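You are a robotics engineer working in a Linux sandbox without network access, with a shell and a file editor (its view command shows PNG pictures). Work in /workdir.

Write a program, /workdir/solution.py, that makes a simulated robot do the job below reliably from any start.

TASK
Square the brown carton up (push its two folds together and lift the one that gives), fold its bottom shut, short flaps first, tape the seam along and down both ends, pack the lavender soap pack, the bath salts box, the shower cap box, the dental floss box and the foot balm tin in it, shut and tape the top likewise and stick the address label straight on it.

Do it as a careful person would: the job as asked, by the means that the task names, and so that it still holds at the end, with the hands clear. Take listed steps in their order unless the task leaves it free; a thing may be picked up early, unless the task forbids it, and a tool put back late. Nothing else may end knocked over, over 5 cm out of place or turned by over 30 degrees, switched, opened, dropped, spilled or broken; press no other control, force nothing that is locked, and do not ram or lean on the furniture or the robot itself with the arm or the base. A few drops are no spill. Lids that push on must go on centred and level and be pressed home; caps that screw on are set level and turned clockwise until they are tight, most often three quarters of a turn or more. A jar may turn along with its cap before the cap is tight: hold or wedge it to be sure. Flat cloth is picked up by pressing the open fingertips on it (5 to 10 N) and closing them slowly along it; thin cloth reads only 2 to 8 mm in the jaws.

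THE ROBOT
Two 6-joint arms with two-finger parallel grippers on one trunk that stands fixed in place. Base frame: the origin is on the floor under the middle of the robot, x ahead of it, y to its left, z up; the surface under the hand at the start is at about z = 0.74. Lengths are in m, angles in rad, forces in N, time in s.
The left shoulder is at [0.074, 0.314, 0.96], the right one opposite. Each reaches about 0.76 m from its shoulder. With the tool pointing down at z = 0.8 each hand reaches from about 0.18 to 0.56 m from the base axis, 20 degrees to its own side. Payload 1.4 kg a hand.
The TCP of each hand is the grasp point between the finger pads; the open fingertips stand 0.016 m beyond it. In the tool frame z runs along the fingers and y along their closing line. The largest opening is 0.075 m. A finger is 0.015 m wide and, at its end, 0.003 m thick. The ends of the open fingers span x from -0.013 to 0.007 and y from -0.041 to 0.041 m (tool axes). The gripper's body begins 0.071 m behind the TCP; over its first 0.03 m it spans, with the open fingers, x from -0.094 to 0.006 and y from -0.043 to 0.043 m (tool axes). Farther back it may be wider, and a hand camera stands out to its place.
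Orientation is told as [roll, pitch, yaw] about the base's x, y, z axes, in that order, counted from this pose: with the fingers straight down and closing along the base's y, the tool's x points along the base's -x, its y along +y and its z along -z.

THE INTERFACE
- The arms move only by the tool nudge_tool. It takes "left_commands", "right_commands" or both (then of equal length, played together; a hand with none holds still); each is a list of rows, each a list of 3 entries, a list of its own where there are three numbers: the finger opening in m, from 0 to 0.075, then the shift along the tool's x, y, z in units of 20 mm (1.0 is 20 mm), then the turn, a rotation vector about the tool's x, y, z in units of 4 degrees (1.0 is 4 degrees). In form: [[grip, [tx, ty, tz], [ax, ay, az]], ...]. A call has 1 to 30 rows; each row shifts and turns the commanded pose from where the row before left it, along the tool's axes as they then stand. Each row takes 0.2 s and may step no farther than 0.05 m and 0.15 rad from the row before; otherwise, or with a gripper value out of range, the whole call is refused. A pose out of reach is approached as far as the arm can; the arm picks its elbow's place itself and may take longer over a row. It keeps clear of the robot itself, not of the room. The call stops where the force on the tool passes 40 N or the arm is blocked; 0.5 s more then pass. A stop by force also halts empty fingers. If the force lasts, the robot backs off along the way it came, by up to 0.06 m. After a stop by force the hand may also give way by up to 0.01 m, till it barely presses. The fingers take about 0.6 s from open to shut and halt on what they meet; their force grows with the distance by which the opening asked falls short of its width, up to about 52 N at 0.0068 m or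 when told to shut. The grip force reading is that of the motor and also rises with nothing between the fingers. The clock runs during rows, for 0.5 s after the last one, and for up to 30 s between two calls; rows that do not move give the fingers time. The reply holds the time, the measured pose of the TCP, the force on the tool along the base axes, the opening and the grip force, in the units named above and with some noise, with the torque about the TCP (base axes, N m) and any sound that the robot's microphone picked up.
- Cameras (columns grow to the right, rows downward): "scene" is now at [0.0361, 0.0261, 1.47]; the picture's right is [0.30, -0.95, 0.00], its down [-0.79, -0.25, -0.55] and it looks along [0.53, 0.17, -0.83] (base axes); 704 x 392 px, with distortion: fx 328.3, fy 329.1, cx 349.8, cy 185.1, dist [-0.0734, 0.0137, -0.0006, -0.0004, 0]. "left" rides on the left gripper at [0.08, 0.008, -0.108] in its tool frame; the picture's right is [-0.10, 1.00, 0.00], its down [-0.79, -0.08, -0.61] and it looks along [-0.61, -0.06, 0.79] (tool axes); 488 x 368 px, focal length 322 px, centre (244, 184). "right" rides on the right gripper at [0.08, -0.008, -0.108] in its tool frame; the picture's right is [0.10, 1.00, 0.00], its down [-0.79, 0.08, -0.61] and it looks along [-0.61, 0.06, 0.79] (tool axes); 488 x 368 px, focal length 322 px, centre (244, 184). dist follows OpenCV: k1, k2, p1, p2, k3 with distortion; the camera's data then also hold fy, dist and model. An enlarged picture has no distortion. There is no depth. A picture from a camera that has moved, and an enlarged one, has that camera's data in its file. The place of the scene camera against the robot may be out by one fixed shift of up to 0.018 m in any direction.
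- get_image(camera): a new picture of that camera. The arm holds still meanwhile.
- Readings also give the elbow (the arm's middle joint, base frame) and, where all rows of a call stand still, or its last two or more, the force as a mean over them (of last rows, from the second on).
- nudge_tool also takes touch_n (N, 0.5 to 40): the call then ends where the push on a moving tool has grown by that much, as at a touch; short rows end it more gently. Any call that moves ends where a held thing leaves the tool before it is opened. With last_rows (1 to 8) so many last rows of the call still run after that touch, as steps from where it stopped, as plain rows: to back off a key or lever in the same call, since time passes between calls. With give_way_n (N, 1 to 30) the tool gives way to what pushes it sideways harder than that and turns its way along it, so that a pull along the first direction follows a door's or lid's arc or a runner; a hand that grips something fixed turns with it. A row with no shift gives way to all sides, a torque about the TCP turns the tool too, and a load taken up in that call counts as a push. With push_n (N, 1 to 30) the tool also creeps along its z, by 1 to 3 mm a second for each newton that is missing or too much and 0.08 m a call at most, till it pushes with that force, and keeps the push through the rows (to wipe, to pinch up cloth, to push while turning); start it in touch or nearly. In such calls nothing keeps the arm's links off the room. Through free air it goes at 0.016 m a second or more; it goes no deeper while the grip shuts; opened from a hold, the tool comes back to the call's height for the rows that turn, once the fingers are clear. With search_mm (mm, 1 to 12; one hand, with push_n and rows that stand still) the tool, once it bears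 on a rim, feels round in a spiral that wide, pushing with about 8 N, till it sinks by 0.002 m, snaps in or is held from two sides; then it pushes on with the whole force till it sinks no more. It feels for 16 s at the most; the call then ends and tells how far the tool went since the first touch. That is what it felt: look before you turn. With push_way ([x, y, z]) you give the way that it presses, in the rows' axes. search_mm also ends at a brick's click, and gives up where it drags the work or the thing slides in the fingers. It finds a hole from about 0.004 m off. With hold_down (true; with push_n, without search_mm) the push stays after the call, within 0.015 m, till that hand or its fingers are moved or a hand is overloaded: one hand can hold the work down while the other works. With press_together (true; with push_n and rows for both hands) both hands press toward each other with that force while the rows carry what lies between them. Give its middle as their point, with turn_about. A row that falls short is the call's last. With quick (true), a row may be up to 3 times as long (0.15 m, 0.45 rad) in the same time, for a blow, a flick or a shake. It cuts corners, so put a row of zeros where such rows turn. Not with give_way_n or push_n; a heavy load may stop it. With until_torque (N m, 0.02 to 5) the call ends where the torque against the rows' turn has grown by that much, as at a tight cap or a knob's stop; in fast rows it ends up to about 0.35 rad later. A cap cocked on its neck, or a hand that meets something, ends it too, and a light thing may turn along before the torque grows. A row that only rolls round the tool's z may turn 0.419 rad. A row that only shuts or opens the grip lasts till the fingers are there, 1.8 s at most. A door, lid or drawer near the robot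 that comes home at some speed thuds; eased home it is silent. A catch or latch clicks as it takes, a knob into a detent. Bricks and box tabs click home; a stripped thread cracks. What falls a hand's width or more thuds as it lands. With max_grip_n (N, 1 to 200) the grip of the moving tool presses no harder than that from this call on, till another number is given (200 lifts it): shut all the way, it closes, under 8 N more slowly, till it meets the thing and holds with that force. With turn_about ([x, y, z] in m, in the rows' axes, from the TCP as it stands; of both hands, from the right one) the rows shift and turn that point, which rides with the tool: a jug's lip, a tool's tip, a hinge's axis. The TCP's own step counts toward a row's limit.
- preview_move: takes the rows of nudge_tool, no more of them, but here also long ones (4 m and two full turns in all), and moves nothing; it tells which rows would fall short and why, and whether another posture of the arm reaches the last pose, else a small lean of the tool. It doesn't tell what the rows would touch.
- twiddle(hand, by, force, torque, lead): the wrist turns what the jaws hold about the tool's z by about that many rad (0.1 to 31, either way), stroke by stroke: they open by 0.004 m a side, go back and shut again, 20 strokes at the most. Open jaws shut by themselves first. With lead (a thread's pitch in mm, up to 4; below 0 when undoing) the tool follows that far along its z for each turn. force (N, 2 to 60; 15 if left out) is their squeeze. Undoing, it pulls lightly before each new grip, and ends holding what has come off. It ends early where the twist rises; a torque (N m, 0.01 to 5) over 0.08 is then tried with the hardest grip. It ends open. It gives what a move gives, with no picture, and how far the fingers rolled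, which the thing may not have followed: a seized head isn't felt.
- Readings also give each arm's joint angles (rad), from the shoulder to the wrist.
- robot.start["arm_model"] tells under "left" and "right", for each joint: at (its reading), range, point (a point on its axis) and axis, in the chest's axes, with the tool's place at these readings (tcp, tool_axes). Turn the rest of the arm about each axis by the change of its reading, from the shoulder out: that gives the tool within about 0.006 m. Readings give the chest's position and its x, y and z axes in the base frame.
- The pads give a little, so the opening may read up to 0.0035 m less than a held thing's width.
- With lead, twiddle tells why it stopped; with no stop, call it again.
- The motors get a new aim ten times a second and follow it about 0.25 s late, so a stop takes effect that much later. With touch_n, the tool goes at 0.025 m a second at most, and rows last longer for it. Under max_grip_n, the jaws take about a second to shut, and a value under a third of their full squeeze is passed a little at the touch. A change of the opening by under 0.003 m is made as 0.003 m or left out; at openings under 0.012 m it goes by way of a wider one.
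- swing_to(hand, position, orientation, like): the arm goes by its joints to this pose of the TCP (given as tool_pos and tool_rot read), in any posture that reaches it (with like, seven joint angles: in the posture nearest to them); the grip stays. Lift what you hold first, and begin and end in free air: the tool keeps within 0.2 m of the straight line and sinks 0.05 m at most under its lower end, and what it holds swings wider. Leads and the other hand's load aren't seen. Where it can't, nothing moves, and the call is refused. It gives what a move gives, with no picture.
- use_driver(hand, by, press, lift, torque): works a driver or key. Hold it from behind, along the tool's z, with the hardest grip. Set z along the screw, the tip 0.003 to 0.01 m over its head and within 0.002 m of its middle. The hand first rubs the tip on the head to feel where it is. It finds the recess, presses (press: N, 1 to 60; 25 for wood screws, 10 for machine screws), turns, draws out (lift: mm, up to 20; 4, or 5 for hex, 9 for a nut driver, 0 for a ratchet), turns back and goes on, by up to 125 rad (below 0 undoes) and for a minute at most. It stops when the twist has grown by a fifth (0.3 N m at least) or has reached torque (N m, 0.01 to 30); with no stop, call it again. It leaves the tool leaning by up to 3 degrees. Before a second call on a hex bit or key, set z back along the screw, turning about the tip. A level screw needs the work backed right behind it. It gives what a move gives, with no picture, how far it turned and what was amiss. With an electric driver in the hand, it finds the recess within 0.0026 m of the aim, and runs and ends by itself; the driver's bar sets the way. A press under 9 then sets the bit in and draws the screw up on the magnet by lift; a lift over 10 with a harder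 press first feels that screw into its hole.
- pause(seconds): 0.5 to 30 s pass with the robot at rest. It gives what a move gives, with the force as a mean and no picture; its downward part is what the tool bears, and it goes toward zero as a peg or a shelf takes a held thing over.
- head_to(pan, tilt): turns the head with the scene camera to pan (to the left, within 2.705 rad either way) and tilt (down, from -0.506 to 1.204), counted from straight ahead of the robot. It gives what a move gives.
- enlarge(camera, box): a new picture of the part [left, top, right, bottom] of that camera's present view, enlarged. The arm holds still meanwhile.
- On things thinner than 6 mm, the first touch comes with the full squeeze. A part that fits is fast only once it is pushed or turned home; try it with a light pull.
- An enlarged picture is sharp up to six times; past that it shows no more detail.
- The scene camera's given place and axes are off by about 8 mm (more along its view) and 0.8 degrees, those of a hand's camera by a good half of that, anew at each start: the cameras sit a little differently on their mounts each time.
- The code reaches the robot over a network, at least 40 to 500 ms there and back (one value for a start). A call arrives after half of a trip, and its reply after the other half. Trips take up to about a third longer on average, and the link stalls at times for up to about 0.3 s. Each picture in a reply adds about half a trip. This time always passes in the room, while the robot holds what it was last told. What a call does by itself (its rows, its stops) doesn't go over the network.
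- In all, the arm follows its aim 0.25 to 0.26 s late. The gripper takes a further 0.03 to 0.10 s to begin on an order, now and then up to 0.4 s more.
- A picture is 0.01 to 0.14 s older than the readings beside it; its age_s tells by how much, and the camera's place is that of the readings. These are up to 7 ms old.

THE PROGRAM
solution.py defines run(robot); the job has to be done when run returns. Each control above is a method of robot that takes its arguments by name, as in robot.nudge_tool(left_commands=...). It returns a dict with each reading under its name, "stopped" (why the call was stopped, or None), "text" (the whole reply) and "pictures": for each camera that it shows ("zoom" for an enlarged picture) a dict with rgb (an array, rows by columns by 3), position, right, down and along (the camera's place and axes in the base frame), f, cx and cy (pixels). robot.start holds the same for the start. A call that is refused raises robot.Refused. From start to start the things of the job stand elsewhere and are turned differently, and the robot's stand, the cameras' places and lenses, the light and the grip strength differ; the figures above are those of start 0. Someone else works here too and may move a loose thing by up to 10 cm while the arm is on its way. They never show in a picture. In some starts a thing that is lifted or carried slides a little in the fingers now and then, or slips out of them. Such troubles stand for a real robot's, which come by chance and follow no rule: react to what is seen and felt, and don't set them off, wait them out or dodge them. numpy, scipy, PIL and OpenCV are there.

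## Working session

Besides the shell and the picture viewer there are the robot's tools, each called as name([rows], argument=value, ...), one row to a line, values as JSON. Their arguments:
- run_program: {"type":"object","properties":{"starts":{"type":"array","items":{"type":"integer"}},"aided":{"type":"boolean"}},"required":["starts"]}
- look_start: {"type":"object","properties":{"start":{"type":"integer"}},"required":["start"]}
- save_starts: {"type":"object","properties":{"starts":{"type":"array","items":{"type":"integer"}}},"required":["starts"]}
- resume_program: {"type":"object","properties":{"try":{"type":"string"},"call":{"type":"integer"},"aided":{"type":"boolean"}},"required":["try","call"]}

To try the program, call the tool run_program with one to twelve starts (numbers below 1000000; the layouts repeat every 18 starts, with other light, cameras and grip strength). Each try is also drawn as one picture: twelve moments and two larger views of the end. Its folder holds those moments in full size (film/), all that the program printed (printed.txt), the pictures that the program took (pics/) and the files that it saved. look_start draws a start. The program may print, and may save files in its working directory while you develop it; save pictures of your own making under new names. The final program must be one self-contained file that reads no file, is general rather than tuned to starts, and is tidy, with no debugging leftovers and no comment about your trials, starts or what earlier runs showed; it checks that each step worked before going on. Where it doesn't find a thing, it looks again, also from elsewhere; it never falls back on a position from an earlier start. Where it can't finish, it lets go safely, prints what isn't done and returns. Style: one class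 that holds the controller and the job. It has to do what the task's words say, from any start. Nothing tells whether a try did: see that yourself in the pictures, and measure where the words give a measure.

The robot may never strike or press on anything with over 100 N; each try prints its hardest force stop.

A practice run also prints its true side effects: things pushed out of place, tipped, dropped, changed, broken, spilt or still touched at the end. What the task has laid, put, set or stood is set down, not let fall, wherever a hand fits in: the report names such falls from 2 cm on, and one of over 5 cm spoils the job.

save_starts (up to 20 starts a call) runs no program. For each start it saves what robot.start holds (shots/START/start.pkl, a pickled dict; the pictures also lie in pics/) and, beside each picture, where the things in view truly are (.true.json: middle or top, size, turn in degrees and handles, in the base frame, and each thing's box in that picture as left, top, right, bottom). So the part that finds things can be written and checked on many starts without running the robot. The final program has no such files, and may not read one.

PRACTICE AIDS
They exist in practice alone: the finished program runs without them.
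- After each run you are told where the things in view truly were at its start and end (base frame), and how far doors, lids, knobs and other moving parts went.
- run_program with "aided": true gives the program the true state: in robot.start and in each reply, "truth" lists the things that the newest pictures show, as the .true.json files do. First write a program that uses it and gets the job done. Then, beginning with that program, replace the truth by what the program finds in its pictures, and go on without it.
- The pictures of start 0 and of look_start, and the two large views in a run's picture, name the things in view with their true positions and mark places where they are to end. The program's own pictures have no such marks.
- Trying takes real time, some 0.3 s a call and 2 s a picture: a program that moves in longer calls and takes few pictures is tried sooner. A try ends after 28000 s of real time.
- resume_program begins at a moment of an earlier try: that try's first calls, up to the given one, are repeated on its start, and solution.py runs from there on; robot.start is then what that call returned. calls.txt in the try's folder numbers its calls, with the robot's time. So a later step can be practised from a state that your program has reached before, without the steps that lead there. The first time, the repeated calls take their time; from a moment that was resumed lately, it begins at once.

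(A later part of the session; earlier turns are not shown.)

```bash
cd /workdir && cat src/a_head.py
```

```text
from contextlib import suppress

import cv2
import numpy as np
from scipy.optimize import least_squares
from scipy.spatial.transform import Rotation

X, Y, Z = np.eye(3)
DEG = np.pi / 180
TABLE = 0.74
SIDE = {'left': 1, 'right': -1}
HANDS = tuple(SIDE)
OTHER = {'left': 'right', 'right': 'left'}
DOWN = np.diag([-1.0, 1.0, -1.0])

# Arm: link lengths, joint ranges, joint stiffness and the lead that overcomes each joint's friction.
UPPER_ARM, FOREARM, FOREARM_BEND = 0.264, np.hypot(0.245, 0.06), np.arctan2(0.06, 0.245)
WRIST_DROP, WRIST_TO_TCP = 0.074, np.array([0.044, 0.0, 0.1663])
Q_MIN = np.array([-2.583, -1.536, 0.035, -1.536, 0.035, -2.059])
Q_MAX = np.array([3.019, 2.059, 3.054, 1.536, 3.107, 2.059])
STIFFNESS = np.array([80.0, 80.0, 80.0, 10.0, 10.0, 10.0])
FRICTION_LEAD = np.array([0.005, 0.012, 0.009, 0.010, 0.007, 0.006])
TIP, OPEN = 0.016, 0.075

# Balls (x, y, z, radius) that fill the palm and one finger, in tool axes.
PALM = np.array([(-.044, 0, -.135, .033), (-.044, 0, -.105, .033), (-.075, 0, -.092, .02),
                 (.08, 0, -.114, .02), (.048, 0, -.116, .012), (.02, 0, -.116, .014)]
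                + [(x, y, -.072, .015) for x in (-.009, -.032, -.056, -.079) for y in (-.029, .029)])
FINGER = np.array([(x, .011, -.054, .013) for x in (-.009, -.032, -.056, -.079)]
                  + [(-.007, .008, -.033, .01), (-.026, .008, -.033, .01), (-.045, .007, -.033, .009),
                     (-.005, .003, -.014, .007), (-.018, .003, -.014, .007), (-.031, .003, -.016, .007),
                     (-.003, .002, 0, .005), (-.015, .002, 0, .005), (-.003, .001, .012, .004)])
FINGERTIPS = np.r_[35:41, 48:54]


class Trouble(Exception):
    """A step of the job did not work."""


# Geometry. Nearly all of it also works on arrays of points, angles and poses.

def vec(*values):
    return np.stack(np.broadcast_arrays(*values), -1).astype(float)


def unit(v):
    return np.asarray(v, float) / np.linalg.norm(v, axis=-1, keepdims=True)


def from_rotvec(w):
    return Rotation.from_rotvec(np.reshape(w, (-1, 3))).as_matrix().reshape(np.shape(w) + (3,))


def rotvec(R):
    return Rotation.from_matrix(R.reshape(-1, 3, 3)).as_rotvec().reshape(R.shape[:-1])


def wrap(angle, period=360):
    return (angle + period / 2) % period - period / 2


def pose(p=(0, 0, 0), R=np.eye(3)):
    T = np.zeros(np.broadcast_shapes(np.shape(p)[:-1], R.shape[:-2]) + (4, 4))
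    T[..., :3, :3], T[..., :3, 3], T[..., 3, 3] = R, p, 1
    return T


def moved(x, y, z):
    return pose(vec(x, y, z))


def spun(axis, degrees):
    return pose(R=from_rotvec(np.multiply.outer(degrees, axis) * DEG))


def flat_pose(x, y, yaw, z=TABLE):
    return moved(x, y, z) @ spun(Z, yaw)


def place(T):
    return T[..., :3, 3]


def yaw_of(T):
    return np.arctan2(T[..., 1, 0], T[..., 0, 0]) / DEG


def inv(T):
    return np.linalg.inv(T)


def apply(T, points):
    points = np.asarray(points, float)
    return points @ np.swapaxes(T[..., :3, :3], -1, -2) + (place(T) if points.ndim == 1 else place(T)[..., None, :])


def raised(T, height):
    return moved(0, 0, height) @ T


def leaning(azimuth, tilt, spin=0):
    """A tool pose with the fingertips at the origin, leaning from straight down toward an azimuth."""
    return spun(Z, azimuth) @ spun(-Y, tilt) @ pose(R=DOWN) @ spun(-Z, spin) @ moved(0, 0, -TIP)


def between(start, end, share):
    share = np.asarray(share, float)[..., None]
    w = rotvec((inv(start) @ end)[..., :3, :3])
    return pose(place(start) + share * (place(end) - place(start)), start[..., :3, :3] @ from_rotvec(share * w))


def line(start, end, step=0.02, turn_step=0.1):
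    """Poses along the straight way from start to end, without start."""
    change = inv(start) @ end
    count = np.ceil(max(np.linalg.norm(place(change)) / step, np.linalg.norm(rotvec(change[:3, :3])) / turn_step, 1))
    return between(start, end, np.arange(1, count + 1) / count)


def joined(*ways):
    """One way (..., poses, 4, 4) out of several, one after the other."""
    ways = [way[None] if way.ndim == 2 else way for way in ways]
    front = np.broadcast_shapes(*(way.shape[:-3] for way in ways))
    return np.concatenate([np.broadcast_to(way, front + way.shape[-3:]) for way in ways], -3)


def chain(hand, q):
    """Points on the joint axes, the axes, the TCP and the tool axes for joint angles (..., 6)."""
    side, q = SIDE[hand], np.asarray(q, float)
    q0, q1, q2, q3, q4, q5 = (q[..., i, None] for i in range(6))
    out = np.cos(q0) * X - side * np.sin(q0) * Y
    across = np.cross(Z, out)

    def risen(angle):
        return np.sin(angle) * out + np.cos(angle) * Z

    base = vec(0.06, 0.3 * side, 0.96) + 0 * out
    shoulder = base + 0.02 * out
    elbow = shoulder + UPPER_ARM * risen(q1)
    knuckle = elbow + FOREARM * risen(q1 + q2 - FOREARM_BEND)
    up, ahead = risen(q1 + q2 + q3 - np.pi), risen(q1 + q2 + q3 - np.pi / 2)
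    wrist = knuckle - WRIST_DROP * up
    yaw, roll = side * (q4 - np.pi / 2), side * q5
    back = np.cos(yaw) * up - np.sin(yaw) * across
    beside = np.cos(yaw) * across + np.sin(yaw) * up
    R = np.stack([-np.cos(roll) * ahead - np.sin(roll) * beside,
                  np.cos(roll) * beside - np.sin(roll) * ahead, -back], -1)
    points = np.stack([base, shoulder, elbow, knuckle, wrist, wrist], -2)
    axes = np.stack([-side * Z + 0 * out, across, across, across, side * ahead, side * back], -2)
    return points, axes, wrist + R @ WRIST_TO_TCP, R


def forward(hand, q):
    return pose(*chain(hand, q)[2:])


def inverse(hand, T):
    """Joint angles for tool poses (..., 4, 4) and their least margin to a limit (below 0: out of reach)."""
    side, R = SIDE[hand], T[..., :3, :3]
    d = T[..., :3, 3] - R @ WRIST_TO_TCP - vec(0.06, 0.3 * side, 0.96)
    azimuth = np.arctan2(d[..., 1], d[..., 0])
    out = np.cos(azimuth)[..., None] * X + np.sin(azimuth)[..., None] * Y
    across = np.cross(Z, out)
    back = -R[..., 2]
    pitch = np.arctan2((back * out).sum(-1), back[..., 2])
    yaw = -np.arcsin(np.clip((back * across).sum(-1), -1, 1))
    roll = np.arctan2(-(R[..., 0] * across).sum(-1), (R[..., 1] * across).sum(-1))
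    r = np.hypot(d[..., 0], d[..., 1]) - 0.02 + WRIST_DROP * np.sin(pitch)
    z = d[..., 2] + WRIST_DROP * np.cos(pitch)
    cosine = (r * r + z * z - UPPER_ARM ** 2 - FOREARM ** 2) / (2 * UPPER_ARM * FOREARM)
    bend = np.arccos(np.clip(cosine, -1, 1))
    q1 = np.arctan2(r, z) - np.arctan2(FOREARM * np.sin(bend), UPPER_ARM + FOREARM * np.cos(bend))
    q2 = bend + FOREARM_BEND
    wrist = wrap(pitch - q1 - q2 + np.pi, 2 * np.pi)
    q = np.stack([-side * azimuth, q1, q2, wrist, np.pi / 2 + side * yaw, side * roll], -1)
    margin = np.minimum(np.minimum(q - Q_MIN, Q_MAX - q).min(-1), bend - 0.25)
    return q, margin - np.maximum(np.abs(cosine) - 1, 0)


def bend_for(hand, q, push):
    """How far the joints give under a push: a force, then its place on the tool, then a moment."""
    if push is None:
        return 0
    points, axes, tcp, R = chain(hand, q)
    size = push.shape[-1]
    at = tcp + (R @ (Z * TIP if size == 3 else push[..., 3:6])[..., None])[..., 0]
    torques = (np.cross(axes, at[..., None, :] - points) * push[..., None, :3]).sum(-1)
    return (torques + ((axes * push[..., None, 6:]).sum(-1) if size == 9 else 0)) / STIFFNESS


def arm_balls(hand, q, opening, extra=None):
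    """Centres (..., n, 3) and radii of the balls that fill an arm and what it holds."""
    points, axes, tcp, R = chain(hand, q)
    shoulder, elbow, knuckle, wrist = (points[..., i, :] for i in range(1, 5))
    along = unit(knuckle - elbow)
    above = np.cos(FOREARM_BEND) * np.cross(along, axes[..., 2, :]) + np.sin(FOREARM_BEND) * along
    root, ahead = elbow + 0.06 * above, axes[..., 4, :] * SIDE[hand]
    balls = [(shoulder + (elbow - shoulder) * t, .045) for t in (.3, .55, .8, 1)]
    balls += [(root + (knuckle - root) * t, r)
              for t, r in ((.1, .048), (.3, .043), (.5, .04), (.7, .037), (.85, .037), (1, .042))]
    balls += [(wrist + .062 * ahead, .042), (wrist + .05 * ahead + .04 * unit(knuckle - wrist), .04),
              (wrist, .036), (wrist + .03 * ahead, .036)]
    finger = FINGER + vec(0, opening / 2, 0, 0)
    local = np.vstack([PALM, finger, finger * vec(1, -1, 1, 1)] + ([] if extra is None else [extra]))
    centres = tcp[..., None, :] + local[:, :3] @ np.swapaxes(R, -1, -2)
    return (np.concatenate([np.stack([c for c, _ in balls], -2), centres], -2),
            np.r_[[r for _, r in balls], local[:, 3]])


def ball_gap(centres, radii, others, sizes):
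    a, b = centres.astype(np.float32), np.swapaxes(others, -1, -2).astype(np.float32)
    gaps = a @ (-2 * b)
    gaps += np.einsum('...i,...i', a, a)[..., None]
    gaps += np.einsum('...ij,...ij->...j', b, b)[..., None, :] + 1e-6
    np.sqrt(gaps, out=gaps)
    gaps -= (radii[:, None] + sizes).astype(np.float32)
    return gaps.reshape(gaps.shape[:-2] + (-1,)).min(-1)


def block(low, high, T=np.eye(4)):
    """An obstacle: the pose of its middle and its half sizes."""
    low, high = vec(*low), vec(*high)
    return T @ pose((low + high) / 2), (high - low) / 2


def block_distance(obstacle, points):
    T, half = (np.asarray(part, np.float32) for part in obstacle)
    turn = np.swapaxes(T[..., :3, :3], -1, -2)
    local = turn @ np.swapaxes(np.asarray(points, np.float32), -1, -2) - turn @ T[..., :3, 3:]
    x, y, z = (np.abs(local[..., i, :]) - half[i] for i in range(3))
    outside = np.sqrt(np.maximum(x, 0) ** 2 + np.maximum(y, 0) ** 2 + np.maximum(z, 0) ** 2)
    return outside + np.minimum(np.maximum(np.maximum(x, y), z), 0)


CORNERS = np.array([(x, y, z) for x in (-1, 1) for y in (-1, 1) for z in (-1, 1)], float)

# Carton: inner length and width, card thickness, and for long and short flaps the hinge's distance from the middle.
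# Its frame lies in its middle: x along the long walls, z toward the end that is worked on.
# The shear is the angle between the front wall and the left one: 2 degrees when flat, 90 when square.
LENGTH, WIDTH, CARD, FLAP = 0.22, 0.15, 0.0035, 0.076
HINGE, SLOT, FLAT = (0.0503, 0.0461), 0.003, 2.0
OVERBEND, SLIDING = 135.0, 8.0
TOUCH, FOLD_FORCE, FOLD_OPENING, GRIP_DEPTH = 0.057, 3.7, 0.062, 0.027
FOLDING_RANGES = [(52, 65), (12, 32)] * 2
FRONT, RIGHT, BACK, LEFT = range(4)
UPPER, LOWER = range(2)


def wall_frame(shear, wall):
    """The middle of a wall's inner face: x along the wall, y inward."""
    if wall % 2:
        return spun(Z, 90 * wall - 90) @ moved(LENGTH / 2, 0, 0) @ spun(Z, shear)
    return spun(Z, 90 * wall) @ pose(-WIDTH / 2 * vec(np.cos(shear * DEG), np.sin(shear * DEG), 0))


def flap_frame(shear, wall, angle, end=UPPER):
    """The middle of a flap's hinge: x along it, z toward the flap's edge. The angle counts inward."""
    return wall_frame(shear, wall) @ spun(Y, 180 * end) @ moved(0, -CARD / 2, HINGE[wall % 2]) @ spun(-X, angle)


def carton_panels(shear, flaps=np.zeros((2, 4))):
    """The four walls, the upper flaps and the lower flaps as blocks."""
    halves = [LENGTH / 2, WIDTH / 2] * 2
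    walls = [block((-half - 0.001, -CARD, -HINGE[i % 2]), (half + 0.001, 0, HINGE[i % 2]), wall_frame(shear, i))
             for i, half in enumerate(halves)]
    return walls + [block((SLOT - half, -CARD / 2, 0), (half - SLOT, CARD / 2, FLAP),
                          flap_frame(shear, i, flaps[end][i], end))
                    for end in (UPPER, LOWER) for i, half in enumerate(halves)]


def standing(x, y, yaw, tilt=90.0, lift=0.0):
    """The carton's frame when it stands on its lower flaps, or, while flat, leans at a tilt from the table."""
    height = (HINGE[0] + FLAP) * np.sin(tilt * DEG) + (CARD + WIDTH / 2 * np.sin(FLAT * DEG)) * np.cos(tilt * DEG)
    return flat_pose(x, y, yaw, TABLE + height + lift) @ spun(X, 90 - tilt)


def lying(x, y, yaw):
    return standing(x, y, yaw, 0.0)


def carton_points(carton, shear):
    """Points spread over the walls and the straight flaps."""
    grid = vec(np.linspace(-0.5, 0.25, 4)[:, None], 0, vec(-0.126, -0.05, 0.05, 0.126)).reshape(-1, 3)
    return np.concatenate([apply(carton @ wall_frame(shear, wall), grid * ((LENGTH, WIDTH)[wall % 2], 0, 1))
                           for wall in range(4)], -2)


def corners_of(blocks):
    return np.concatenate([apply(T, CORNERS * half) for T, half in blocks], -2)


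def rim_of(T, half):
    """Points on the edges of a block."""
    steps = np.linspace(-1, 1, 5)
    grid = vec(steps[:, None, None], steps[:, None], steps).reshape(-1, 3)
    return apply(T, grid[(np.abs(grid) == 1).sum(1) > 1] * half)


def seam_of(carton):
    """The middle of the upper seam: x along it, toward the end that lies away from the robot and to its right."""
    return carton @ moved(0, 0, HINGE[0] + CARD / 2) @ spun(Z, 180 * (carton[..., 0, 0] < carton[..., 1, 0]))


def folder(carton, hand, angle, first_tilt, last_tilt, gap=0.0):
    """The short flap on a hand's side at an angle, and the tool with both fingertips on its back."""
    hinge = carton @ spun(Z, 180 * (carton[..., 1, 0] * SIDE[hand] < 0)) @ flap_frame(90.0, RIGHT, 0.0)
    tilt = first_tilt + (last_tilt - first_tilt) * np.clip((angle - 85) / 60, 0, 1)
    point = place(spun(-X, angle) @ moved(0, -0.008 - gap, TOUCH))
    return hinge @ spun(-X, angle), hinge @ pose(point) @ leaning(90, tilt) @ moved(0.003, 0, 0.006)


def glide(keys, counts):
    """Values that go straight from each key (a list of numbers) to the next, in so many steps."""
    keys = [vec(*key) for key in keys]
    keys = [key[None] if key.ndim == 1 else key for key in keys]
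    keys = np.broadcast_arrays(*keys)
    parts = [a + (b - a) * np.arange(1, n + 1)[:, None] / n for a, b, n in zip(keys, keys[1:], counts) if n]
    return np.moveaxis(np.concatenate(parts, -2), -1, 0)


def rest_after(peak):
    """The angle that a flap keeps after it was bent to a peak."""
    return 0.68 * peak - 9.5


def flap_grip(along, depth, side, skew):
    """The tool in a flap's frame, with the fingertips so deep over its edge. side's sign puts the camera."""
    return moved(along, 0, FLAP - depth) @ leaning(90 + 90 * np.sign(side), skew)


def placed(T, blocks):
    return [(T @ B, half) for B, half in blocks]


# Tape gun, lying on its side: x along the handle toward the head, z up from the table.
ROLL, ROLL_RADIUS = vec(0.036, 0.008, 0.031), 0.054
ROLLER, ROLLER_RADIUS = vec(0.1415, -0.0505, 0.031), 0.012
HANDLE_Y, HANDLE_WIDTH = -0.0178, 0.022
GUN_BLOCKS = [block((-.1535, -.029, 0), (-.03, -.007, .047)), block((-.018, -.046, 0), (.09, .062, .058)),
              block((.09, -.0625, 0), (.1535, -.015, .058))]
GUN_BALLS = np.array([(x, HANDLE_Y, .029, .02) for x in (-.138, -.11, -.08, -.05)]
                     + [(.036 + .04 * np.cos(a), .008 + .04 * np.sin(a), z, .018)
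                        for a in np.arange(10) * np.pi / 5 for z in (.014, .044)]
                     + [(x, y, z, .014) for x, y in ((.1415, -.0505), (.11, -.036)) for z in (.012, .031, .048)])
# To tape with the gun, the hand takes it with the camera over the roll.
TAPING = moved(-0.036, HANDLE_Y, 0.007) @ leaning(0, 15, 180)
CARRYING_RANGES = [(-0.09, -0.055), (10, 45)]

# The roller's distance from the carton's middle on an end wall, the tape's length down it, the pitch that cuts.
ROLLED, TAIL, LAST_TAIL, CUTTING = LENGTH / 2 + CARD + ROLLER_RADIUS, 0.05, 0.057, 66.0
# Pitches of the gun and the place where the left hand changes its hold; then the left hand's two holds.
TAPING_RANGES = [(85, 105), (60, 100), (-0.04, 0.05), (25, 90), (15, 38), (15, 38),
                 (-0.08, -0.04), (0, 50), (-0.082, 0.082), (-0.05, 0.05), (-180, 180), (0, 55), (-180, 180)]
SHUTTING, HOLD_DOWN, HOLD_OPENING = 17.0, 13.0, 0.04
# Where a lower long flap is gripped at its end; the ranges of a grip on a free edge and of the tipped carton's place.
CORNER_GRIP = 0.089
TIPPING_RANGES = [(-0.08, 0.08), (-1, 1), (-65, 65), (0.3, 0.55), (-0.28, 0.15), (-120, 120)]


def pressing(surface, x, y, *lean):
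    """The half open tool with its lower fingertip on a level surface."""
    T = leaning(*lean)
    return surface @ moved(x, y, 0.001 + HOLD_OPENING / 2 * np.abs(T[..., 2, 1])) @ T


def lifted(T):
    return raised(T @ moved(0, 0, -0.018), 0.012)


def carrying(along, tilt):
    """A grasp for moving the gun on the table, with the camera over the handle."""
    return moved(along, HANDLE_Y, 0.007) @ leaning(0, tilt)


def corner_grip(wall, end, height, tilt):
    """The tool at one end of a long flap, reaching in through the slot between the flaps."""
    return flap_frame(90.0, wall, 0.0) @ flap_grip(end * CORNER_GRIP, height, end, 180 - tilt)


def roller_push(seam, along, upward):
    force = np.multiply(seam[..., :3, 0], along[..., None]) + upward[..., None] * Z
    return np.concatenate(np.broadcast_arrays(force, apply(inv(TAPING), ROLLER)), -1)


def gun_at(seam, x, z, pitch):
    """The gun with its roller's axis at x, z in the seam's plane and its head pitched down."""
    return seam @ moved(x, 0, z) @ spun(Y, pitch) @ spun(X, 90) @ pose(-ROLLER)


# The goods with their sizes, and the two rows in which they are packed: each thing's place along the carton.
GOODS = {'lavender soap pack': vec(0.075, 0.05, 0.028), 'shower cap box': vec(0.062, 0.045, 0.022),
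         'foot balm tin': vec(0.051, 0.051, 0.025), 'dental floss box': vec(0.05, 0.045, 0.02),
         'bath salts box': vec(0.07, 0.045, 0.038)}
ROWS = [{'lavender soap pack': 0.047, 'shower cap box': -0.05},
        {'foot balm tin': 0.072, 'dental floss box': -0.072, 'bath salts box': 0.0}]
ROW = 0.034
# Place and tilt of the grasp; turn, lean and pitch of the thing as it is set down; where the way into the carton begins.
PACKING_RANGES = [(-0.6, 0.6), (-20, 42), (-8, 8), (0, 18), (-10, 10), (-0.07, 0.07), (-0.05, 0.02), (-35, 5), (-1, 1)]
GOODS_GRIP = 12


def box_of(size):
    return block(size * (-0.5, -0.5, 0), size * (0.5, 0.5, 1))


def balls_of(name, grasp):
    """Balls, in tool axes, that fill the gun or one of the goods."""
    balls = vec(vec(-0.2, 0.2) * GOODS[name][0], 0, GOODS[name][2] / 2, 0.03) if name in GOODS else GUN_BALLS
    return np.column_stack([apply(inv(grasp), balls[:, :3]), balls[:, 3]])


def floor_of(carton):
    """The middle of the upright carton's floor: x along it, y away from the left shoulder."""
    away = ((place(carton) - vec(0.06, 0.3, 0)) * carton[..., :3, 1]).sum(-1)
    return carton @ moved(0, 0, CARD / 2 - HINGE[1]) @ spun(Z, 180 * (away < 0))


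def goods_grasp(size, along, tilt):
    return moved(along * (size[0] - 0.05), 0, size[2] - 0.014) @ leaning(0, tilt) @ moved(0.002, 0, 0)


def way_in(carton, size, spot, shares, spin, lean, pitch, start_x, start_y, start_lean, flip):
    """The poses of one of the goods on its way from above the flaps (share 1) to its place (share 0)."""
    turn = spun(Z, spin) @ spun(X, lean + start_lean * shares) @ spun(Y, pitch) @ spun(Z, 180 * (flip > 0))
    lift = (np.abs(turn[..., 2, :2]) * size[:2] / 2).sum(-1) + 0.185 * shares
    return floor_of(carton) @ moved(spot + start_x * shares, ROW + start_y * shares, lift) @ turn


# Address label: x along it, away from the end that sticks out of the feeder; how deep the fingers take that end.
LABEL, LABEL_DEPTH, FEEDER_TOP = vec(0.114, 0.076), 0.014, 0.075
FEEDER = [block((-0.034, -0.06, 0), (0.085, 0.06, FEEDER_TOP)), block((-0.057, -0.038, 0.07), (0, 0.038, FEEDER_TOP))]


def label_grip(azimuth, side, pitch, back=0.0, height=0.0):
    """The tool at the label's free end, in the label's frame, with that end bent up by a pitch."""
    sine = np.sin(azimuth * DEG)
    tip = moved(-0.01 * np.abs(sine), -0.022 * sine, 0) @ leaning(azimuth, 90, 90 * np.sign(side)) @ moved(0.003, 0, 0)
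    return moved(LABEL_DEPTH - LABEL[0] / 2 - back, 0, height) @ spun(Y, pitch) @ tip


# The workplace, in a frame at the column's corner on the table: x into the niche, y along the column's face.
TABLE_FRONT, TABLE_LEFT, TABLE_RIGHT, TABLE_BACK = -0.325, 0.41, -0.81, 0.22
FURNITURE = [block((0, 0, -0.1), (0.7, TABLE_LEFT, 1.5)), block((-0.06, 0.28, 0.3), (0, 0.46, 1.5)),
             block((-1.5, -1.5, -1), (1, TABLE_RIGHT, 1.5)), block((TABLE_BACK, -1, 0), (0.7, 0, 0.35))]
# Its lines at table height (x + iy), with the table to their left: beyond them it is brighter (0) or warmer (1).
TABLE_LINES = [(0.01j, 0.4j, 16, 0), (0.3, 0.01, 12, 0), (TABLE_LEFT * 1j - 0.01, TABLE_LEFT * 1j - 0.31, 8, 1),
               (TABLE_FRONT + 0.4j, TABLE_FRONT - 0.8j, 16, 1), (TABLE_RIGHT * 1j - 0.3, TABLE_RIGHT * 1j + 0.4, 8, 1)]


def ring(x, y, z, radius, count=24):
    angles = np.arange(count) * 2 * np.pi / count
    return vec(x + radius * np.cos(angles), y + radius * np.sin(angles), z)


def box_points(size):
    return corners_of([box_of(size)])


# How the things look: hue and its spread, saturations to try (brightnesses, for the label), points of their hull.
LOOKS = {'carton': (38, 14, (0.22, 0.3), box_points(vec(LENGTH + WIDTH + 0.002, 2 * (HINGE[0] + FLAP), 0.008))),
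         'gun': (-148, 18, (0.3, 0.42), np.vstack([corners_of([block((-.151, -.028, .017), (-.025, -.008, .045))]),
                                                    ring(0.036, 0.008, 0.052, 0.036)])),
         'handle': (-148, 18, (0.3, 0.42), corners_of([block((-0.063, -0.01, 0.017), (0.063, 0.01, 0.045))])),
         'label': (0, 180, (1.25, 1.6, 2.1, 2.7), box_points(vec(*LABEL, 0)) + FEEDER_TOP * Z),
         'lavender soap pack': (-87, 30, (0.2, 0.3), box_points(GOODS['lavender soap pack'])),
         'shower cap box': (-23, 26, (0.2, 0.3), box_points(GOODS['shower cap box'])),
         'foot balm tin': (22, 15, (0.5, 0.75), np.vstack([ring(0, 0, z, 0.0255) for z in (0, 0.025)])),
         'dental floss box': (124, 28, (0.2, 0.3), box_points(GOODS['dental floss box'])),
         'bath salts box': (176, 19, (0.25, 0.4), box_points(GOODS['bath salts box']))}
SHAPES = {'gun': GUN_BLOCKS, 'label': FEEDER, **{name: [box_of(size)] for name, size in GOODS.items()}}


def colours(rgb):
    """Hue, saturation and brightness, all from the logarithms of the three channels."""
    r, g, b = np.moveaxis(np.log(cv2.GaussianBlur(rgb, (0, 0), 0.7) + 3), -1, 0)
    tint = r - (g + b) / 2 + 0.866j * (g - b)
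    return np.angle(tint, deg=True), np.abs(tint), (r + g + b) / 3


def fit_hull(picture, pixels, shape):
    """The pose on the table at which a convex shape covers some pixels, the misfit, and the share in plain view."""
    top, eye, ways = TABLE + shape[:, 2].max(), place(picture['pose']), ring(0, 0, 0, 1, 48)
    reach = on_level(picture, pixels, top) @ ways.T
    ends = pixels[reach.argmax(0)]
    outward = unit(project(picture, on_level(picture, ends, top) + 0.002 * ways) - ends)
    plain = sample(picture['clear'], ends[:, None] + outward[:, None] * vec(2, 4)[:, None]).min(1) > 0.99
    spots = np.tile(np.r_[on_level(picture, pixels, top).mean(0)[:2], 0], (360, 1))
    levers = np.column_stack([ways[:, :2], np.ones(48)])
    for scale in (1, 0.02, 0.008, 0.004, 0.002):
        points = apply(flat_pose(spots[:, 0], spots[:, 1], np.arange(360) - 180), shape) - eye
        miss = reach.max(0) - ((eye + points * (top - eye[2]) / points[..., 2:]) @ ways.T).max(1) - spots[:, 2:]
        weights = np.where(plain | (miss > 0), 1, 0.002) / (1 + (miss / scale) ** 2)
        normal = np.einsum('ni,ij,ik->njk', weights, levers, levers) + np.diag([0.01, 0.01, 12])
        spots += np.linalg.solve(normal, ((weights * miss) @ levers - 12 * spots * Z)[..., None])[..., 0]
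    misfit = (np.minimum(np.abs(miss), 0.03) * (plain | (miss > 0))).sum(1) / max(plain.sum(), 1) + np.abs(spots[:, 2]) / 2
    best = misfit.argmin()
    return flat_pose(*spots[best, :2], best - 180), misfit[best], plain.mean()


def camera_pose(picture):
    axes = Rotation.from_matrix(np.column_stack([picture[k] for k in ('right', 'down', 'along')])).as_matrix()
    return pose(picture['position'], axes)


def project(picture, points):
    """Pixels (0 is the middle of the first one) of points in the base frame."""
    p = apply(inv(picture['pose']), points)
    x, y = (p[..., i] / np.maximum(p[..., 2], 0.01) for i in (0, 1))
    return np.stack([picture['cx'] + picture['f'] * x, picture['cy'] + picture['f'] * y], -1) - 0.5


def rays(picture, pixels):
    d = (np.asarray(pixels, float) + 0.5 - (picture['cx'], picture['cy'])) / picture['f']
    return unit(np.concatenate([d, np.ones_like(d[..., :1])], -1) @ picture['pose'][:3, :3].T)


def on_level(picture, pixels, z):
    d, eye = rays(picture, pixels), picture['pose'][:3, 3]
    return eye + d * (z - eye[2]) / d[..., 2:]


def sample(image, pixels, outside=0):
    pixels = np.asarray(pixels, np.float32)
    return cv2.remap(image, pixels[..., 0], pixels[..., 1], cv2.INTER_LINEAR, borderValue=[outside] * 4)


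def silhouette(picture, blocks, scale=1):
    mask = np.zeros(np.array(picture['rgb'].shape[:2]) * scale, np.uint8)
    for T, half in blocks:
        corners = (project(picture, apply(T, CORNERS * half)) + 0.5) * scale - 0.5
        cv2.fillConvexPoly(mask, cv2.convexHull(np.clip(corners * 8, -1e6, 1e6).astype(np.int32)), 255, shift=3)
    return mask


def outline(picture, blocks, spacing=0.008):
    """Points on the outline of some blocks: the block's number, the point in it, and the outward way in the picture."""
    numbers, points, normals, pixels = [], [], [], []
    for number, (T, half) in enumerate(blocks):
        eye = apply(inv(T), picture['pose'][:3, 3])
        for axis in np.flatnonzero(half > 0.005):
            b, c = (axis + 1) % 3, (axis + 2) % 3
            for sb, sc in ((1, 1), (1, -1), (-1, 1), (-1, -1)):
                if (sb * eye[b] > half[b]) == (sc * eye[c] > half[c]):
                    continue
                local = np.zeros((int(2 * half[axis] / spacing) + 1, 3))
                local[:, axis] = np.linspace(0.003 - half[axis], half[axis] - 0.003, len(local))
                local[:, b], local[:, c] = sb * half[b], sc * half[c]
                at = project(picture, apply(T, local))
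                way = unit(at[-1] - at[0] + 1e-9)
                normal = vec(way[1], -way[0])
                normal *= np.sign(normal @ (at.mean(0) - project(picture, T[:3, 3])))
                numbers += [number] * len(local)
                points += list(local)
                normals += [normal] * len(local)
                pixels += list(at)
    numbers, points, normals, pixels = map(np.array, (numbers, points, normals, pixels))
    beyond = pixels[:, None] + normals[:, None] * vec(1.0, 2.5, 4.5)[:, None]
    keep = sample(silhouette(picture, blocks, 2), beyond * 2 + 0.5).max(1) < 128
    return numbers[keep], points[keep], normals[keep], pixels[keep]


def card_map(rgb):
    """How much each pixel looks like brown card, from 0 to 1."""
    r, g, b = np.moveaxis(cv2.GaussianBlur(rgb, (0, 0), 0.6), -1, 0)
    total = r + g + b + 6
    warmth = (r - b) / total
    hue = (g - b) / np.maximum(r - b, 1)
    return (np.clip((warmth - 0.05) / 0.07, 0, 1) * np.clip((0.36 - warmth) / 0.05, 0, 1)
            * np.clip((0.33 - np.abs(hue - 0.55)) / 0.1, 0, 1)).astype(np.float32)


def find_edges(picture, pixels, normals, reach):
    """Looks along the normals for the place where card ends. Gives the offsets and which of them count."""
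    along = np.arange(-reach - 4, reach + 4.01, 0.5)
    sideways = normals[:, ::-1] * (1, -1)
    grid = pixels[:, None] + normals[:, None] * along[:, None]
    card = sum(sample(picture['card'], grid + k * sideways[:, None]) for k in (-1.5, 0, 1.5)) / 3
    clear = sample(picture['clear'], grid)
    total, hidden = np.cumsum(card, 1), np.cumsum(clear < 0.99, 1)
    score = (2 * total[:, 8:-8] - total[:, :-16] - total[:, 16:]) / 8
    score *= hidden[:, 16:] == hidden[:, :-16]
    best = (score - 0.3 * np.abs(along[8:-8]) / (reach + 2)).argmax(1)
    rows = np.arange(len(best))
    offset = along[8:-8][best] + 0.25
    near = pixels[:, None] + normals[:, None] * (offset[:, None] + np.arange(-3, 3.01, 0.5))[..., None]
    warm = sum(sample(picture['warm'], near + k * sideways[:, None]) for k in (-1.5, 0, 1.5))
    drop = np.maximum(warm[:, :-1] - warm[:, 1:], 0) ** 2
    offset += drop @ np.arange(-2.75, 3, 0.5) / (drop.sum(1) + 1e-6)
    return offset, score[rows, best] > 0.5
```

```bash
cd /workdir && cat src/b_motion.py src/c_finding.py
```

```text
class Packer:
    """Controls the two arms and does the packing job."""

    def __init__(self, robot):
        self.robot = robot
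        self.state = dict(robot.start)
        self.random = np.random.default_rng(0)
        self.room = {'robot': [block((-.2, -.41, .855), (.15, .41, .895)), block((-.1, -.05, .89), (.05, .05, 1.55))],
                     'table': [block((-1, -2, 0), (2, 2, TABLE))]}
        self.table, self.overview, self.gun_home, self.rolling = None, None, None, None
        self.things, self.packed, self.weight = {}, {}, 1.0
        self.carton, self.shear, self.flaps = None, FLAT, np.zeros((2, 4))
        self.opening = {hand: self.state[hand + '_grip_width'] for hand in HANDS}
        self.carried, self.held, self.load = (dict.fromkeys(HANDS) for _ in range(3))
        self.errors = {'scene': np.zeros(6), 'left': np.zeros(12), 'right': np.zeros(12)}
        self.mounts = {hand: inv(self.read_pose(hand)) @ camera_pose(self.state['pictures'][hand]) for hand in HANDS}
        self.aim, self.command, self.lead = {}, {}, {hand: np.zeros(6) for hand in HANDS}
        for hand in HANDS:
            self.restart(hand)

    # ---------------------------------------------------------------- arm control

    def read_pose(self, hand):
        axes = Rotation.from_euler('xyz', self.state[hand + '_tool_rot']).as_matrix() @ DOWN
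        return pose(self.state[hand + '_tool_pos'], axes)

    def joint_error(self, hand):
        """How far the links truly stand from what the motors read: fixed offsets and the first joint's play."""
        return self.errors[hand][:6] - vec(0.6 * self.lead[hand][0], 0, 0, 0, 0, 0)

    def joints(self, hand):
        return inverse(hand, self.read_pose(hand))[0] + self.joint_error(hand)

    def tool(self, hand):
        return forward(hand, self.joints(hand))

    def tip(self, hand):
        return apply(self.tool(hand), Z * TIP)

    def aimed(self, hand):
        return forward(hand, self.aim[hand])

    def force(self, hand, point=Z * TIP):
        """The force on a point of the tool, from how far each joint is bent away from its command."""
        q = inverse(hand, self.read_pose(hand))[0]
        points, axes, tcp, R = chain(hand, q)
        bent = q - inverse(hand, self.command[hand])[0] + self.lead[hand] + bend_for(hand, q, self.load[hand])
        levers = np.cross(axes, tcp + R @ point - points) / (STIFFNESS * FRICTION_LEAD)[:, None]
        return np.linalg.lstsq(levers, bent / FRICTION_LEAD, rcond=None)[0]

    def restart(self, hand):
        """Takes the measured pose as the commanded one, as the robot does after a stop."""
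        self.command[hand] = self.read_pose(hand)
        self.aim[hand], self.lead[hand] = self.joints(hand), np.zeros(6)

    def rows_for(self, hand, steps):
        """Rows for steps of (joint angles, opening, force to push with), with friction and load fed forward."""
        rows = []
        for q, opening, push in steps:
            change = q - self.aim[hand]
            self.lead[hand] = np.clip(self.lead[hand] + 6 * change, -FRICTION_LEAD, FRICTION_LEAD)
            bend = bend_for(hand, q, push) + bend_for(hand, q, self.load[hand])
            motors = q - self.joint_error(hand) + self.lead[hand] + bend
            goal = forward(hand, np.clip(motors, Q_MIN + 0.01, Q_MAX - 0.01))
            parts = []
            for T in line(self.command[hand], goal, 0.049, 0.148):
                step = inv(self.command[hand]) @ T
                parts.append([float(opening), (step[:3, 3] / 0.02).tolist(),
                              (rotvec(step[:3, :3]) / (4 * DEG)).tolist()])
                self.command[hand] = T
            rows.append(parts)
            self.aim[hand], self.opening[hand] = q, opening
        return rows

    def play(self, steps, **options):
        """Plays joint steps for one hand or both together."""
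        count = max(map(len, steps.values()))
        parts = {hand: self.rows_for(hand, s + s[-1:] * (count - len(s))) for hand, s in steps.items()}
        self.dcheck()
        rows = {hand: [] for hand in steps}
        for k in range(count):
            longest = max(len(parts[hand][k]) for hand in steps)
            for hand in steps:
                part = parts[hand][k]
                rows[hand] += part + [[part[-1][0], [0, 0, 0], [0, 0, 0]]] * (longest - len(part))
        for first in range(0, max(map(len, rows.values())), 30):
            commands = {hand + '_commands': r[first:first + 30] for hand, r in rows.items()}
            self.state.update(self.robot.nudge_tool(**commands, **options))
            self.dwatch()
            if self.state['stopped']:
                for hand in HANDS:
                    self.restart(hand)
                raise Trouble(f"the arm was stopped: {self.state['stopped']}")

    def steps(self, hand, poses, opening=None, push=None):
        q, margin = inverse(hand, np.array(poses))
        if margin.min() < -0.15:
            raise Trouble(f'the {hand} hand cannot reach that far')
        pushes = push if np.ndim(push) == 2 else [push] * len(q)
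        return [(one, self.opening[hand] if opening is None else opening, push) for one, push in zip(q, pushes)]

    def follow(self, hand, poses, opening=None, push=None, **options):
        self.play({hand: self.steps(hand, poses, opening, push)}, **options)

    def grip(self, hand, opening, **options):
        self.follow(hand, [self.aimed(hand)] * 2, opening, **options)

    def move(self, hand, goal, step=0.02, opening=None, push=None, **options):
        """Moves one hand in a straight line."""
        self.follow(hand, line(self.aimed(hand), goal, step), opening, push, **options)

    # ---------------------------------------------------------------- way finding

    def clearance(self, hand, q, ignore=(), opening=None, other=True, more=(), held=None):
        """Least distance of the arm at joint angles (..., 6) from the room, from more blocks and from the other arm."""
        centres, radii = arm_balls(hand, q, self.opening[hand] if opening is None else opening,
                                   self.held[hand] if held is None else held)
        centres, least = centres.astype(np.float32), np.full(centres.shape[:-2], 1.0)
        if 'tips' in ignore:
            centres, radii = np.delete(centres, FINGERTIPS, -2), np.delete(radii, FINGERTIPS)
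        for name, blocks in {**self.room, 'more': more}.items():
            first = 4 if name == 'robot' else 0
            for obstacle in () if name in ignore else blocks:
                least = np.minimum(least, (block_distance(obstacle, centres[..., first:, :]) - radii[first:]).min(-1))
        least = np.minimum(least, ball_gap(centres[..., 14:, :], radii[14:], centres[..., :8, :], radii[:8]) + 0.01)
        if other is not False:
            mate = OTHER[hand]
            theirs = arm_balls(mate, self.aim[mate] if other is True else other, self.opening[mate], self.held[mate])
            least = np.minimum(least, ball_gap(centres, radii, *theirs) - 0.01)
        return least

    def rate(self, hand, ways, ignore=('tips',), push=None, **options):
        """How much room each of some ways (..., poses, 4, 4) leaves: to obstacles, and to joint limits (a tenth)."""
        q, margin = inverse(hand, ways)
        room = np.minimum(margin / 10, self.clearance(hand, q, ignore, **options))
        if push is not None:
            q = q + bend_for(hand, q, push)
            limits = np.minimum(q - Q_MIN, Q_MAX - q).min(-1) / 10
            options.update(more=(), held=np.empty((0, 4)))
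            room = np.minimum(np.minimum(room, limits), self.clearance(hand, q, set(self.room) - {'robot'}, **options))
        return room.min(-1)

    def free_space(self, points, ignore=()):
        """How far points (..., poses, n, 3) stay from the things on the table."""
        return np.min([block_distance(obstacle, points).min((-1, -2)) for name, blocks in self.room.items()
                       for obstacle in blocks if name != 'table' and name not in ignore], 0)

    def search(self, rating, ranges, enough=-np.inf):
        """The numbers within their ranges that rate best, and that rate. It tries anew while that is not enough.

        Clouds of random trials move toward their best members and shrink; the worse half is dropped now and then.
        """
        low, high = np.array(ranges, float).T
        best, best_rate = None, -np.inf

        def rated(trials):
            nonlocal best, best_rate
            numbers = low + trials.reshape(-1, len(low)) * (high - low)
            rates = rating(*numbers.T[..., None])
            if rates.max() > best_rate:
                best, best_rate = numbers[rates.argmax()], rates.max()
            return rates.reshape(trials.shape[:-1])

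        for _ in range(3):
            trials = self.random.random((3, 192, len(low)))
            middles = np.vstack(trials)[np.argsort(-np.concatenate([rated(part) for part in trials]))[:12], None]
            spreads = np.full(middles.shape, 0.18)
            for k in range(6 + len(low)):
                size = 192 // len(middles)
                trials = np.clip(middles + spreads * self.random.normal(size=(len(middles), size, len(low))), 0, 1)
                rates = rated(trials)
                elite = np.take_along_axis(trials, np.argsort(-rates)[:, :size // 5, None], 1)
                weights = np.log((size // 5 + 0.5) / np.arange(1, size // 5 + 1))[None]
                weights /= weights.sum()
                spreads = np.sqrt(0.6 * spreads ** 2 + 0.4 * weights @ (elite - middles) ** 2)
                middles = weights @ elite
                if (k + 1) % (2 + len(low) // 6) == 0:
                    kept = np.argsort(-rates.max(1))[:max(len(middles) // 2, 1)]
                    middles, spreads = middles[kept], spreads[kept]
            if best_rate >= enough:
                break
        return best, best_rate

    def demand(self, rate, purpose):
        if rate < -0.006:
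            raise Trouble(f'there is no room to {purpose}')

    def plan(self, hand, goal, ignore=(), gap=0.025):
        """A way through joint space that keeps clear of everything (two trees grown toward each other)."""
        start = self.aim[hand]
        ends = np.array([start, goal])
        end_gaps = np.minimum(self.clearance(hand, ends, ignore), gap) - 0.002
        weights = vec(1, 1, 0.8, 0.5, 0.4, 0.3)

        def free(a, b):
            count = int(np.abs((b - a) * weights).max() / 0.02) + 2
            q = np.linspace(a, b, count)
            away = np.abs((q[:, None] - ends) * weights).max(-1)
            needed = np.minimum((end_gaps + 0.08 * away).min(-1), gap)
            return all((self.clearance(hand, q[i::3], ignore) >= needed[i::3]).all() for i in range(min(3, count)))

        if free(start, goal):
            return [start, goal]
        trees = [([start], [None]), ([goal], [None])]
        low = np.maximum(ends.min(0) - 0.9, Q_MIN + vec(.1, .1, .5, .1, .1, .1))
        high = np.minimum(ends.max(0) + 0.9, Q_MAX - 0.1)

        def nearest(tree, q):
            return int(np.linalg.norm((np.array(tree[0]) - q) * weights, axis=1).argmin())

        def branch(tree, i):
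            return [] if i is None else branch(tree, tree[1][i]) + [tree[0][i]]

        for attempt in range(3000):
            tree, mate = trees[attempt % 2], trees[1 - attempt % 2]
            wish = self.random.uniform(low, high)
            i = nearest(tree, wish)
            reach = wish - tree[0][i]
            new = tree[0][i] + reach * min(1, self.random.uniform(0.05, 0.4) / np.linalg.norm(reach * weights))
            if not free(tree[0][i], new):
                continue
            tree[0].append(new)
            tree[1].append(i)
            j = nearest(mate, new)
            if free(new, mate[0][j]):
                way = branch(tree, len(tree[0]) - 1) + branch(mate, j)[::-1]
                way = way[::-1] if attempt % 2 else way
                for _ in range(25):
                    if len(way) > 2:
                        a, b = sorted(self.random.choice(len(way) - 1, 2, replace=False))
                        p, q = (way[k] + (way[k + 1] - way[k]) * self.random.random() for k in (a, b))
                        if free(p, q):
                            way = way[:a + 1] + [p, q] + way[b + 1:]
                return way
        raise Trouble(f'there is no free way for the {hand} arm')

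    def travel(self, hand, goal, opening=None, ignore=(), pace=1.0):
        """Takes the hand to a pose through free air."""
        q, margin = inverse(hand, goal)
        if margin < 0:
            raise Trouble(f'the {hand} hand cannot reach that far')
        opening = self.opening[hand] if opening is None else opening
        self.opening[hand] = max(opening, self.opening[hand])
        self.room['carton'] = [] if self.carton is None else self.panels()
        try:
            way = self.plan(hand, q, ignore)
        finally:
            del self.room['carton']
        fine = np.vstack([np.linspace(a, b, 40) for a, b in zip(way, way[1:])])
        _, _, tcp, R = chain(hand, fine)
        rows = np.r_[0, np.cumsum(np.maximum(np.linalg.norm(np.diff(tcp, axis=0), axis=1) / 0.04,
                                             np.linalg.norm(np.diff(R, axis=0), axis=(1, 2)) / 0.18))] / pace
        marks = rows[-1] - np.r_[np.linspace(rows[-1], 1, int(rows[-1]) + 1)[1:], 0.4, 0.1, 0]
        path = np.column_stack([np.interp(marks, rows, column) for column in fine.T])
        self.play({hand: [(one, opening, None) for one in path]})
        if np.abs((self.joints(hand) - q) / FRICTION_LEAD).max() > 9:
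            print('?desync', hand, r1(self.joints(hand) - q))
            self.state.update(self.robot.swing_to(hand=hand, position=self.state[hand + '_tool_pos'],
                                                  orientation=self.state[hand + '_tool_rot']))
            self.restart(hand)
            raise Trouble(f'the {hand} arm has not followed its command')
        print('~', r1((self.joints(hand) - q) / FRICTION_LEAD, 1), end='') if np.abs((self.joints(hand) - q) / FRICTION_LEAD).max() > 2.5 else 0


    # ---------------------------------------------------------------- finding things

    def fit_room(self, picture):
        """The workplace's frame that fits the lines in a picture best, and how well (1 is perfect)."""
        logs = np.log(cv2.GaussianBlur(picture['rgb'], (0, 0), 1.2) + 4)
        signs = np.dstack([logs.mean(2) / 0.5, (logs[..., 0] - logs[..., 2]) / 0.1])
        signs[picture['clear'] < 1] = np.nan
        grid = np.arange(-1.2, 1.2, 0.005)
        plan = sample(signs, project(picture, vec(grid[:, None], grid, TABLE)), np.nan)
        points, outward, kinds = np.hstack([np.broadcast_arrays(np.linspace(a, b, count), 1j * (a - b) / abs(a - b), kind)
                                            for a, b, count, kind in TABLE_LINES])

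        def beside(x, y, yaw, gap):
            cells = (x + 1j * y + np.exp(1j * yaw * DEG) * (points + gap * outward)) / 0.005 + 240.5 + 240.5j
            return plan[(*(np.clip(part, 0, 479).astype(int) for part in (cells.real, cells.imag)), kinds.real.astype(int))]

        def rating(*frame, gaps=(0.006, 0.016)):
            steps = [beside(*frame, gap) - beside(*frame, -gap) for gap in gaps]
            return np.nan_to_num(np.clip(steps, -1, 1)).mean((0, -1))

        frames = vec(*np.meshgrid(np.arange(0.2, 0.8, 0.02), np.arange(-0.5, 0.5, 0.02), np.arange(-60, 61, 4)))
        rates = np.array([rating(*part.reshape(-1, 3).T[..., None], gaps=[0.02]) for part in frames])
        likely, leeway = frames.reshape(-1, 3)[np.argsort(-rates.ravel())[:4]], vec(0.03, 0.03, 5)
        frame, rate = max((self.search(rating, np.c_[one - leeway, one + leeway]) for one in likely), key=lambda fit: fit[1])
        return flat_pose(*frame), rate

    def on_table(self, points):
        """How far points lie within the table's open edges."""
        x, y, _ = np.moveaxis(apply(inv(self.table), points), -1, 0)
        return np.minimum(x - TABLE_FRONT, TABLE_LEFT - y)

    def locate(self, name, picture, shape=None):
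        """The pose of a thing on the table, by its colour and its shape (points of its hull), or None."""
        hue, spread, levels, shape = LOOKS[name][:3] + (LOOKS[name][3] if shape is None else shape,)
        hues, saturation, light = colours(picture['rgb'])
        rows, columns = np.indices(light.shape)
        ground, spots = (on_level(picture, vec(columns, rows), TABLE + z) for z in (0, shape[:, 2].max()))
        inside = (np.maximum(self.on_table(ground), self.on_table(spots)) > -0.04) & (picture['clear'] > 0)
        inside &= block_distance(self.room['furniture'][0], spots) > -0.06
        inside &= apply(inv(self.table), spots)[..., 0] < TABLE_BACK + 0.06
        if name == 'label':
            strength = np.exp(light - np.median(light[inside & (saturation < 0.25)])) * (saturation < 0.3)
        else:
            strength = saturation * (np.abs(wrap(hues - hue)) < spread) * ((saturation < 0.78) | (name != 'carton'))
        area, fits = cv2.contourArea(cv2.convexHull(shape[:, :2].astype(np.float32))), []
        link = int(picture['f'] * (0.06 if name == 'gun' else 0.006) / (picture['pose'][2, 3] - TABLE)) + 1
        for level in levels:
            mask = cv2.morphologyEx((inside & (strength > level)).astype(np.uint8), cv2.MORPH_OPEN, np.ones((3, 3)))
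            count, groups, stats, _ = cv2.connectedComponentsWithStats(cv2.dilate(mask, np.ones((link, link))))
            for group in 1 + np.argsort(-stats[1:, cv2.CC_STAT_AREA])[:8]:
                pixels = cv2.convexHull(cv2.findNonZero(mask * (groups == group)))[:, 0]
                covered = cv2.contourArea(spots[pixels[:, 1], pixels[:, 0], :2].astype(np.float32))
                if 0.3 < covered / area < 3.5:
                    T, misfit, plain = fit_hull(picture, pixels.astype(float), shape)
                    fits.append((misfit / np.sqrt(area) + 0.03 * (1 - plain), T))
        misfit, T = min(fits, key=lambda fit: fit[0], default=(1, None))
        self.misfit = misfit
        return self.right_way_round(name, picture, light, T) if misfit < 0.06 else None

    def right_way_round(self, name, picture, light, T):
        """Turns a pose round where the dark mark lies at the other end: the carton's slots, the label's feeder."""
        if name == 'carton':
            marks = vec(np.linspace(-0.047, -0.023, 25)[:, None], np.r_[-0.115:-0.06:0.005, 0.06:0.115:0.005], 0.008)
        elif name == 'label':
            marks = vec(np.linspace(-0.046, -0.034, 7)[:, None], np.linspace(-0.025, 0.025, 40), FEEDER_TOP)
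        else:
            return T

        def mark(T):
            pixels = project(picture, apply(T, marks))
            values = np.where(sample(picture['clear'], pixels) > 0.99, sample(light, pixels), np.nan)
            if name == 'label':
                return np.nan_to_num(np.abs(np.diff(values))).mean()
            return np.nan_to_num(values[:-10] + values[10:] - 2 * values[5:-5]).mean(1).max()

        return max(T, T @ spun(Z, 180), key=mark)

    def put(self, name, T):
        self.things[name] = T
        if name == 'carton':
            self.carton = lying(*T[:2, 3], yaw_of(T))
        else:
            self.room[name] = placed(T, SHAPES[name])

    def views(self, name):
        """Pictures in which to look for a thing: where it was, then all over the table, then from the hands."""
        spots = apply(self.table, vec(-0.08, vec(-0.2, 0.2, -0.6), 0))
        if name in self.things:
            yield self.scene_picture(place(self.things[name]), 0.24 if name in ('carton', 'gun') else 0.15)
            spots = np.vstack([place(self.things[name]), spots])
        self.park(*HANDS)
        for spot in spots:
            yield self.scene_picture(spot, 0.28)
        for spot in spots:
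            hand = 'left' if spot[1] > 0 else 'right'
            for q in self.viewpoints(hand, spot, 2):
                self.travel(hand, forward(hand, q))
                yield self.hand_picture(hand)
            self.park(hand)

    def find(self, name):
        """The pose of a thing on the table, from new pictures."""
        for picture in self.views(name):
            T = self.locate(name, picture)
            if T is not None:
                self.put(name, T)
                self.dfound(name, picture)
                return T
        raise Trouble(f'the {name} is nowhere to be seen')

    def still_there(self, name, hand):
        """Takes a close look from the hand that is about to take a thing, and tells whether it lies as expected."""
        part, offset = ('handle', moved(-0.088, HANDLE_Y, 0)) if name == 'gun' else (name, np.eye(4))
        before, picture = self.things[name] @ offset, self.hand_picture(hand)
        T = self.locate(part, picture)
        if T is not None:
            turn = wrap(yaw_of(T) - yaw_of(before), 1 if name == 'foot balm tin' else 180)
            if np.linalg.norm(place(T) - place(before)) < 0.015 and abs(turn) < 8:
                self.put(name, flat_pose(*T[:2, 3], yaw_of(before) + turn) @ inv(offset))
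                self.dfound(name, picture)
                return True
        print('?still', name, T is not None and r1(place(T) - place(before)), self.misfit)
        self.park(hand)
        self.find(name)
        return False

    def find_room(self):
        table, rate = self.fit_room(self.scene_picture())
        print('!room', r1(table[:2, 3]), r1([yaw_of(table), rate * 100], 1))
        if rate > 0.45:
            self.table, self.room['furniture'] = table, placed(table, FURNITURE)
        return rate > 0.45

    def look_round(self):
        """Finds the workplace, calibrates arms and cameras, and finds all the things of the job."""
        self.park(*HANDS)
        for pan in (self.state['head pan, tilt'][0], 0, -0.8, 0.8):
            self.turn_head(pan)
            if self.find_room():
                break
        else:
            raise Trouble('the table is nowhere to be seen')
        x, y, _ = apply(self.table, (-0.08, -0.19, 0))
        self.turn_head(np.arctan2(y, x))
        self.room['unknown'] = [block((TABLE_FRONT, -1, 0), (1, TABLE_LEFT, 0.08), self.table)]
        for _ in range(3):
            self.find('carton')
            if self.calibrate():
                break
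        else:
            raise Trouble('the cameras do not agree on where the carton is')
        self.find_room()
        pictures = [self.scene_picture(apply(self.table, (x, y, 0)), 0.27) for x, y in ((-0.15, 0.17), (0, -0.5))]
        for name in SHAPES:
            T = self.locate(name, pictures[name not in GOODS])
            if T is not None:
                self.put(name, T)
            self.find(name) if T is None else self.dfound(name, pictures[name not in GOODS])
        del self.room['unknown']
        self.gun_home = self.things['gun']
```

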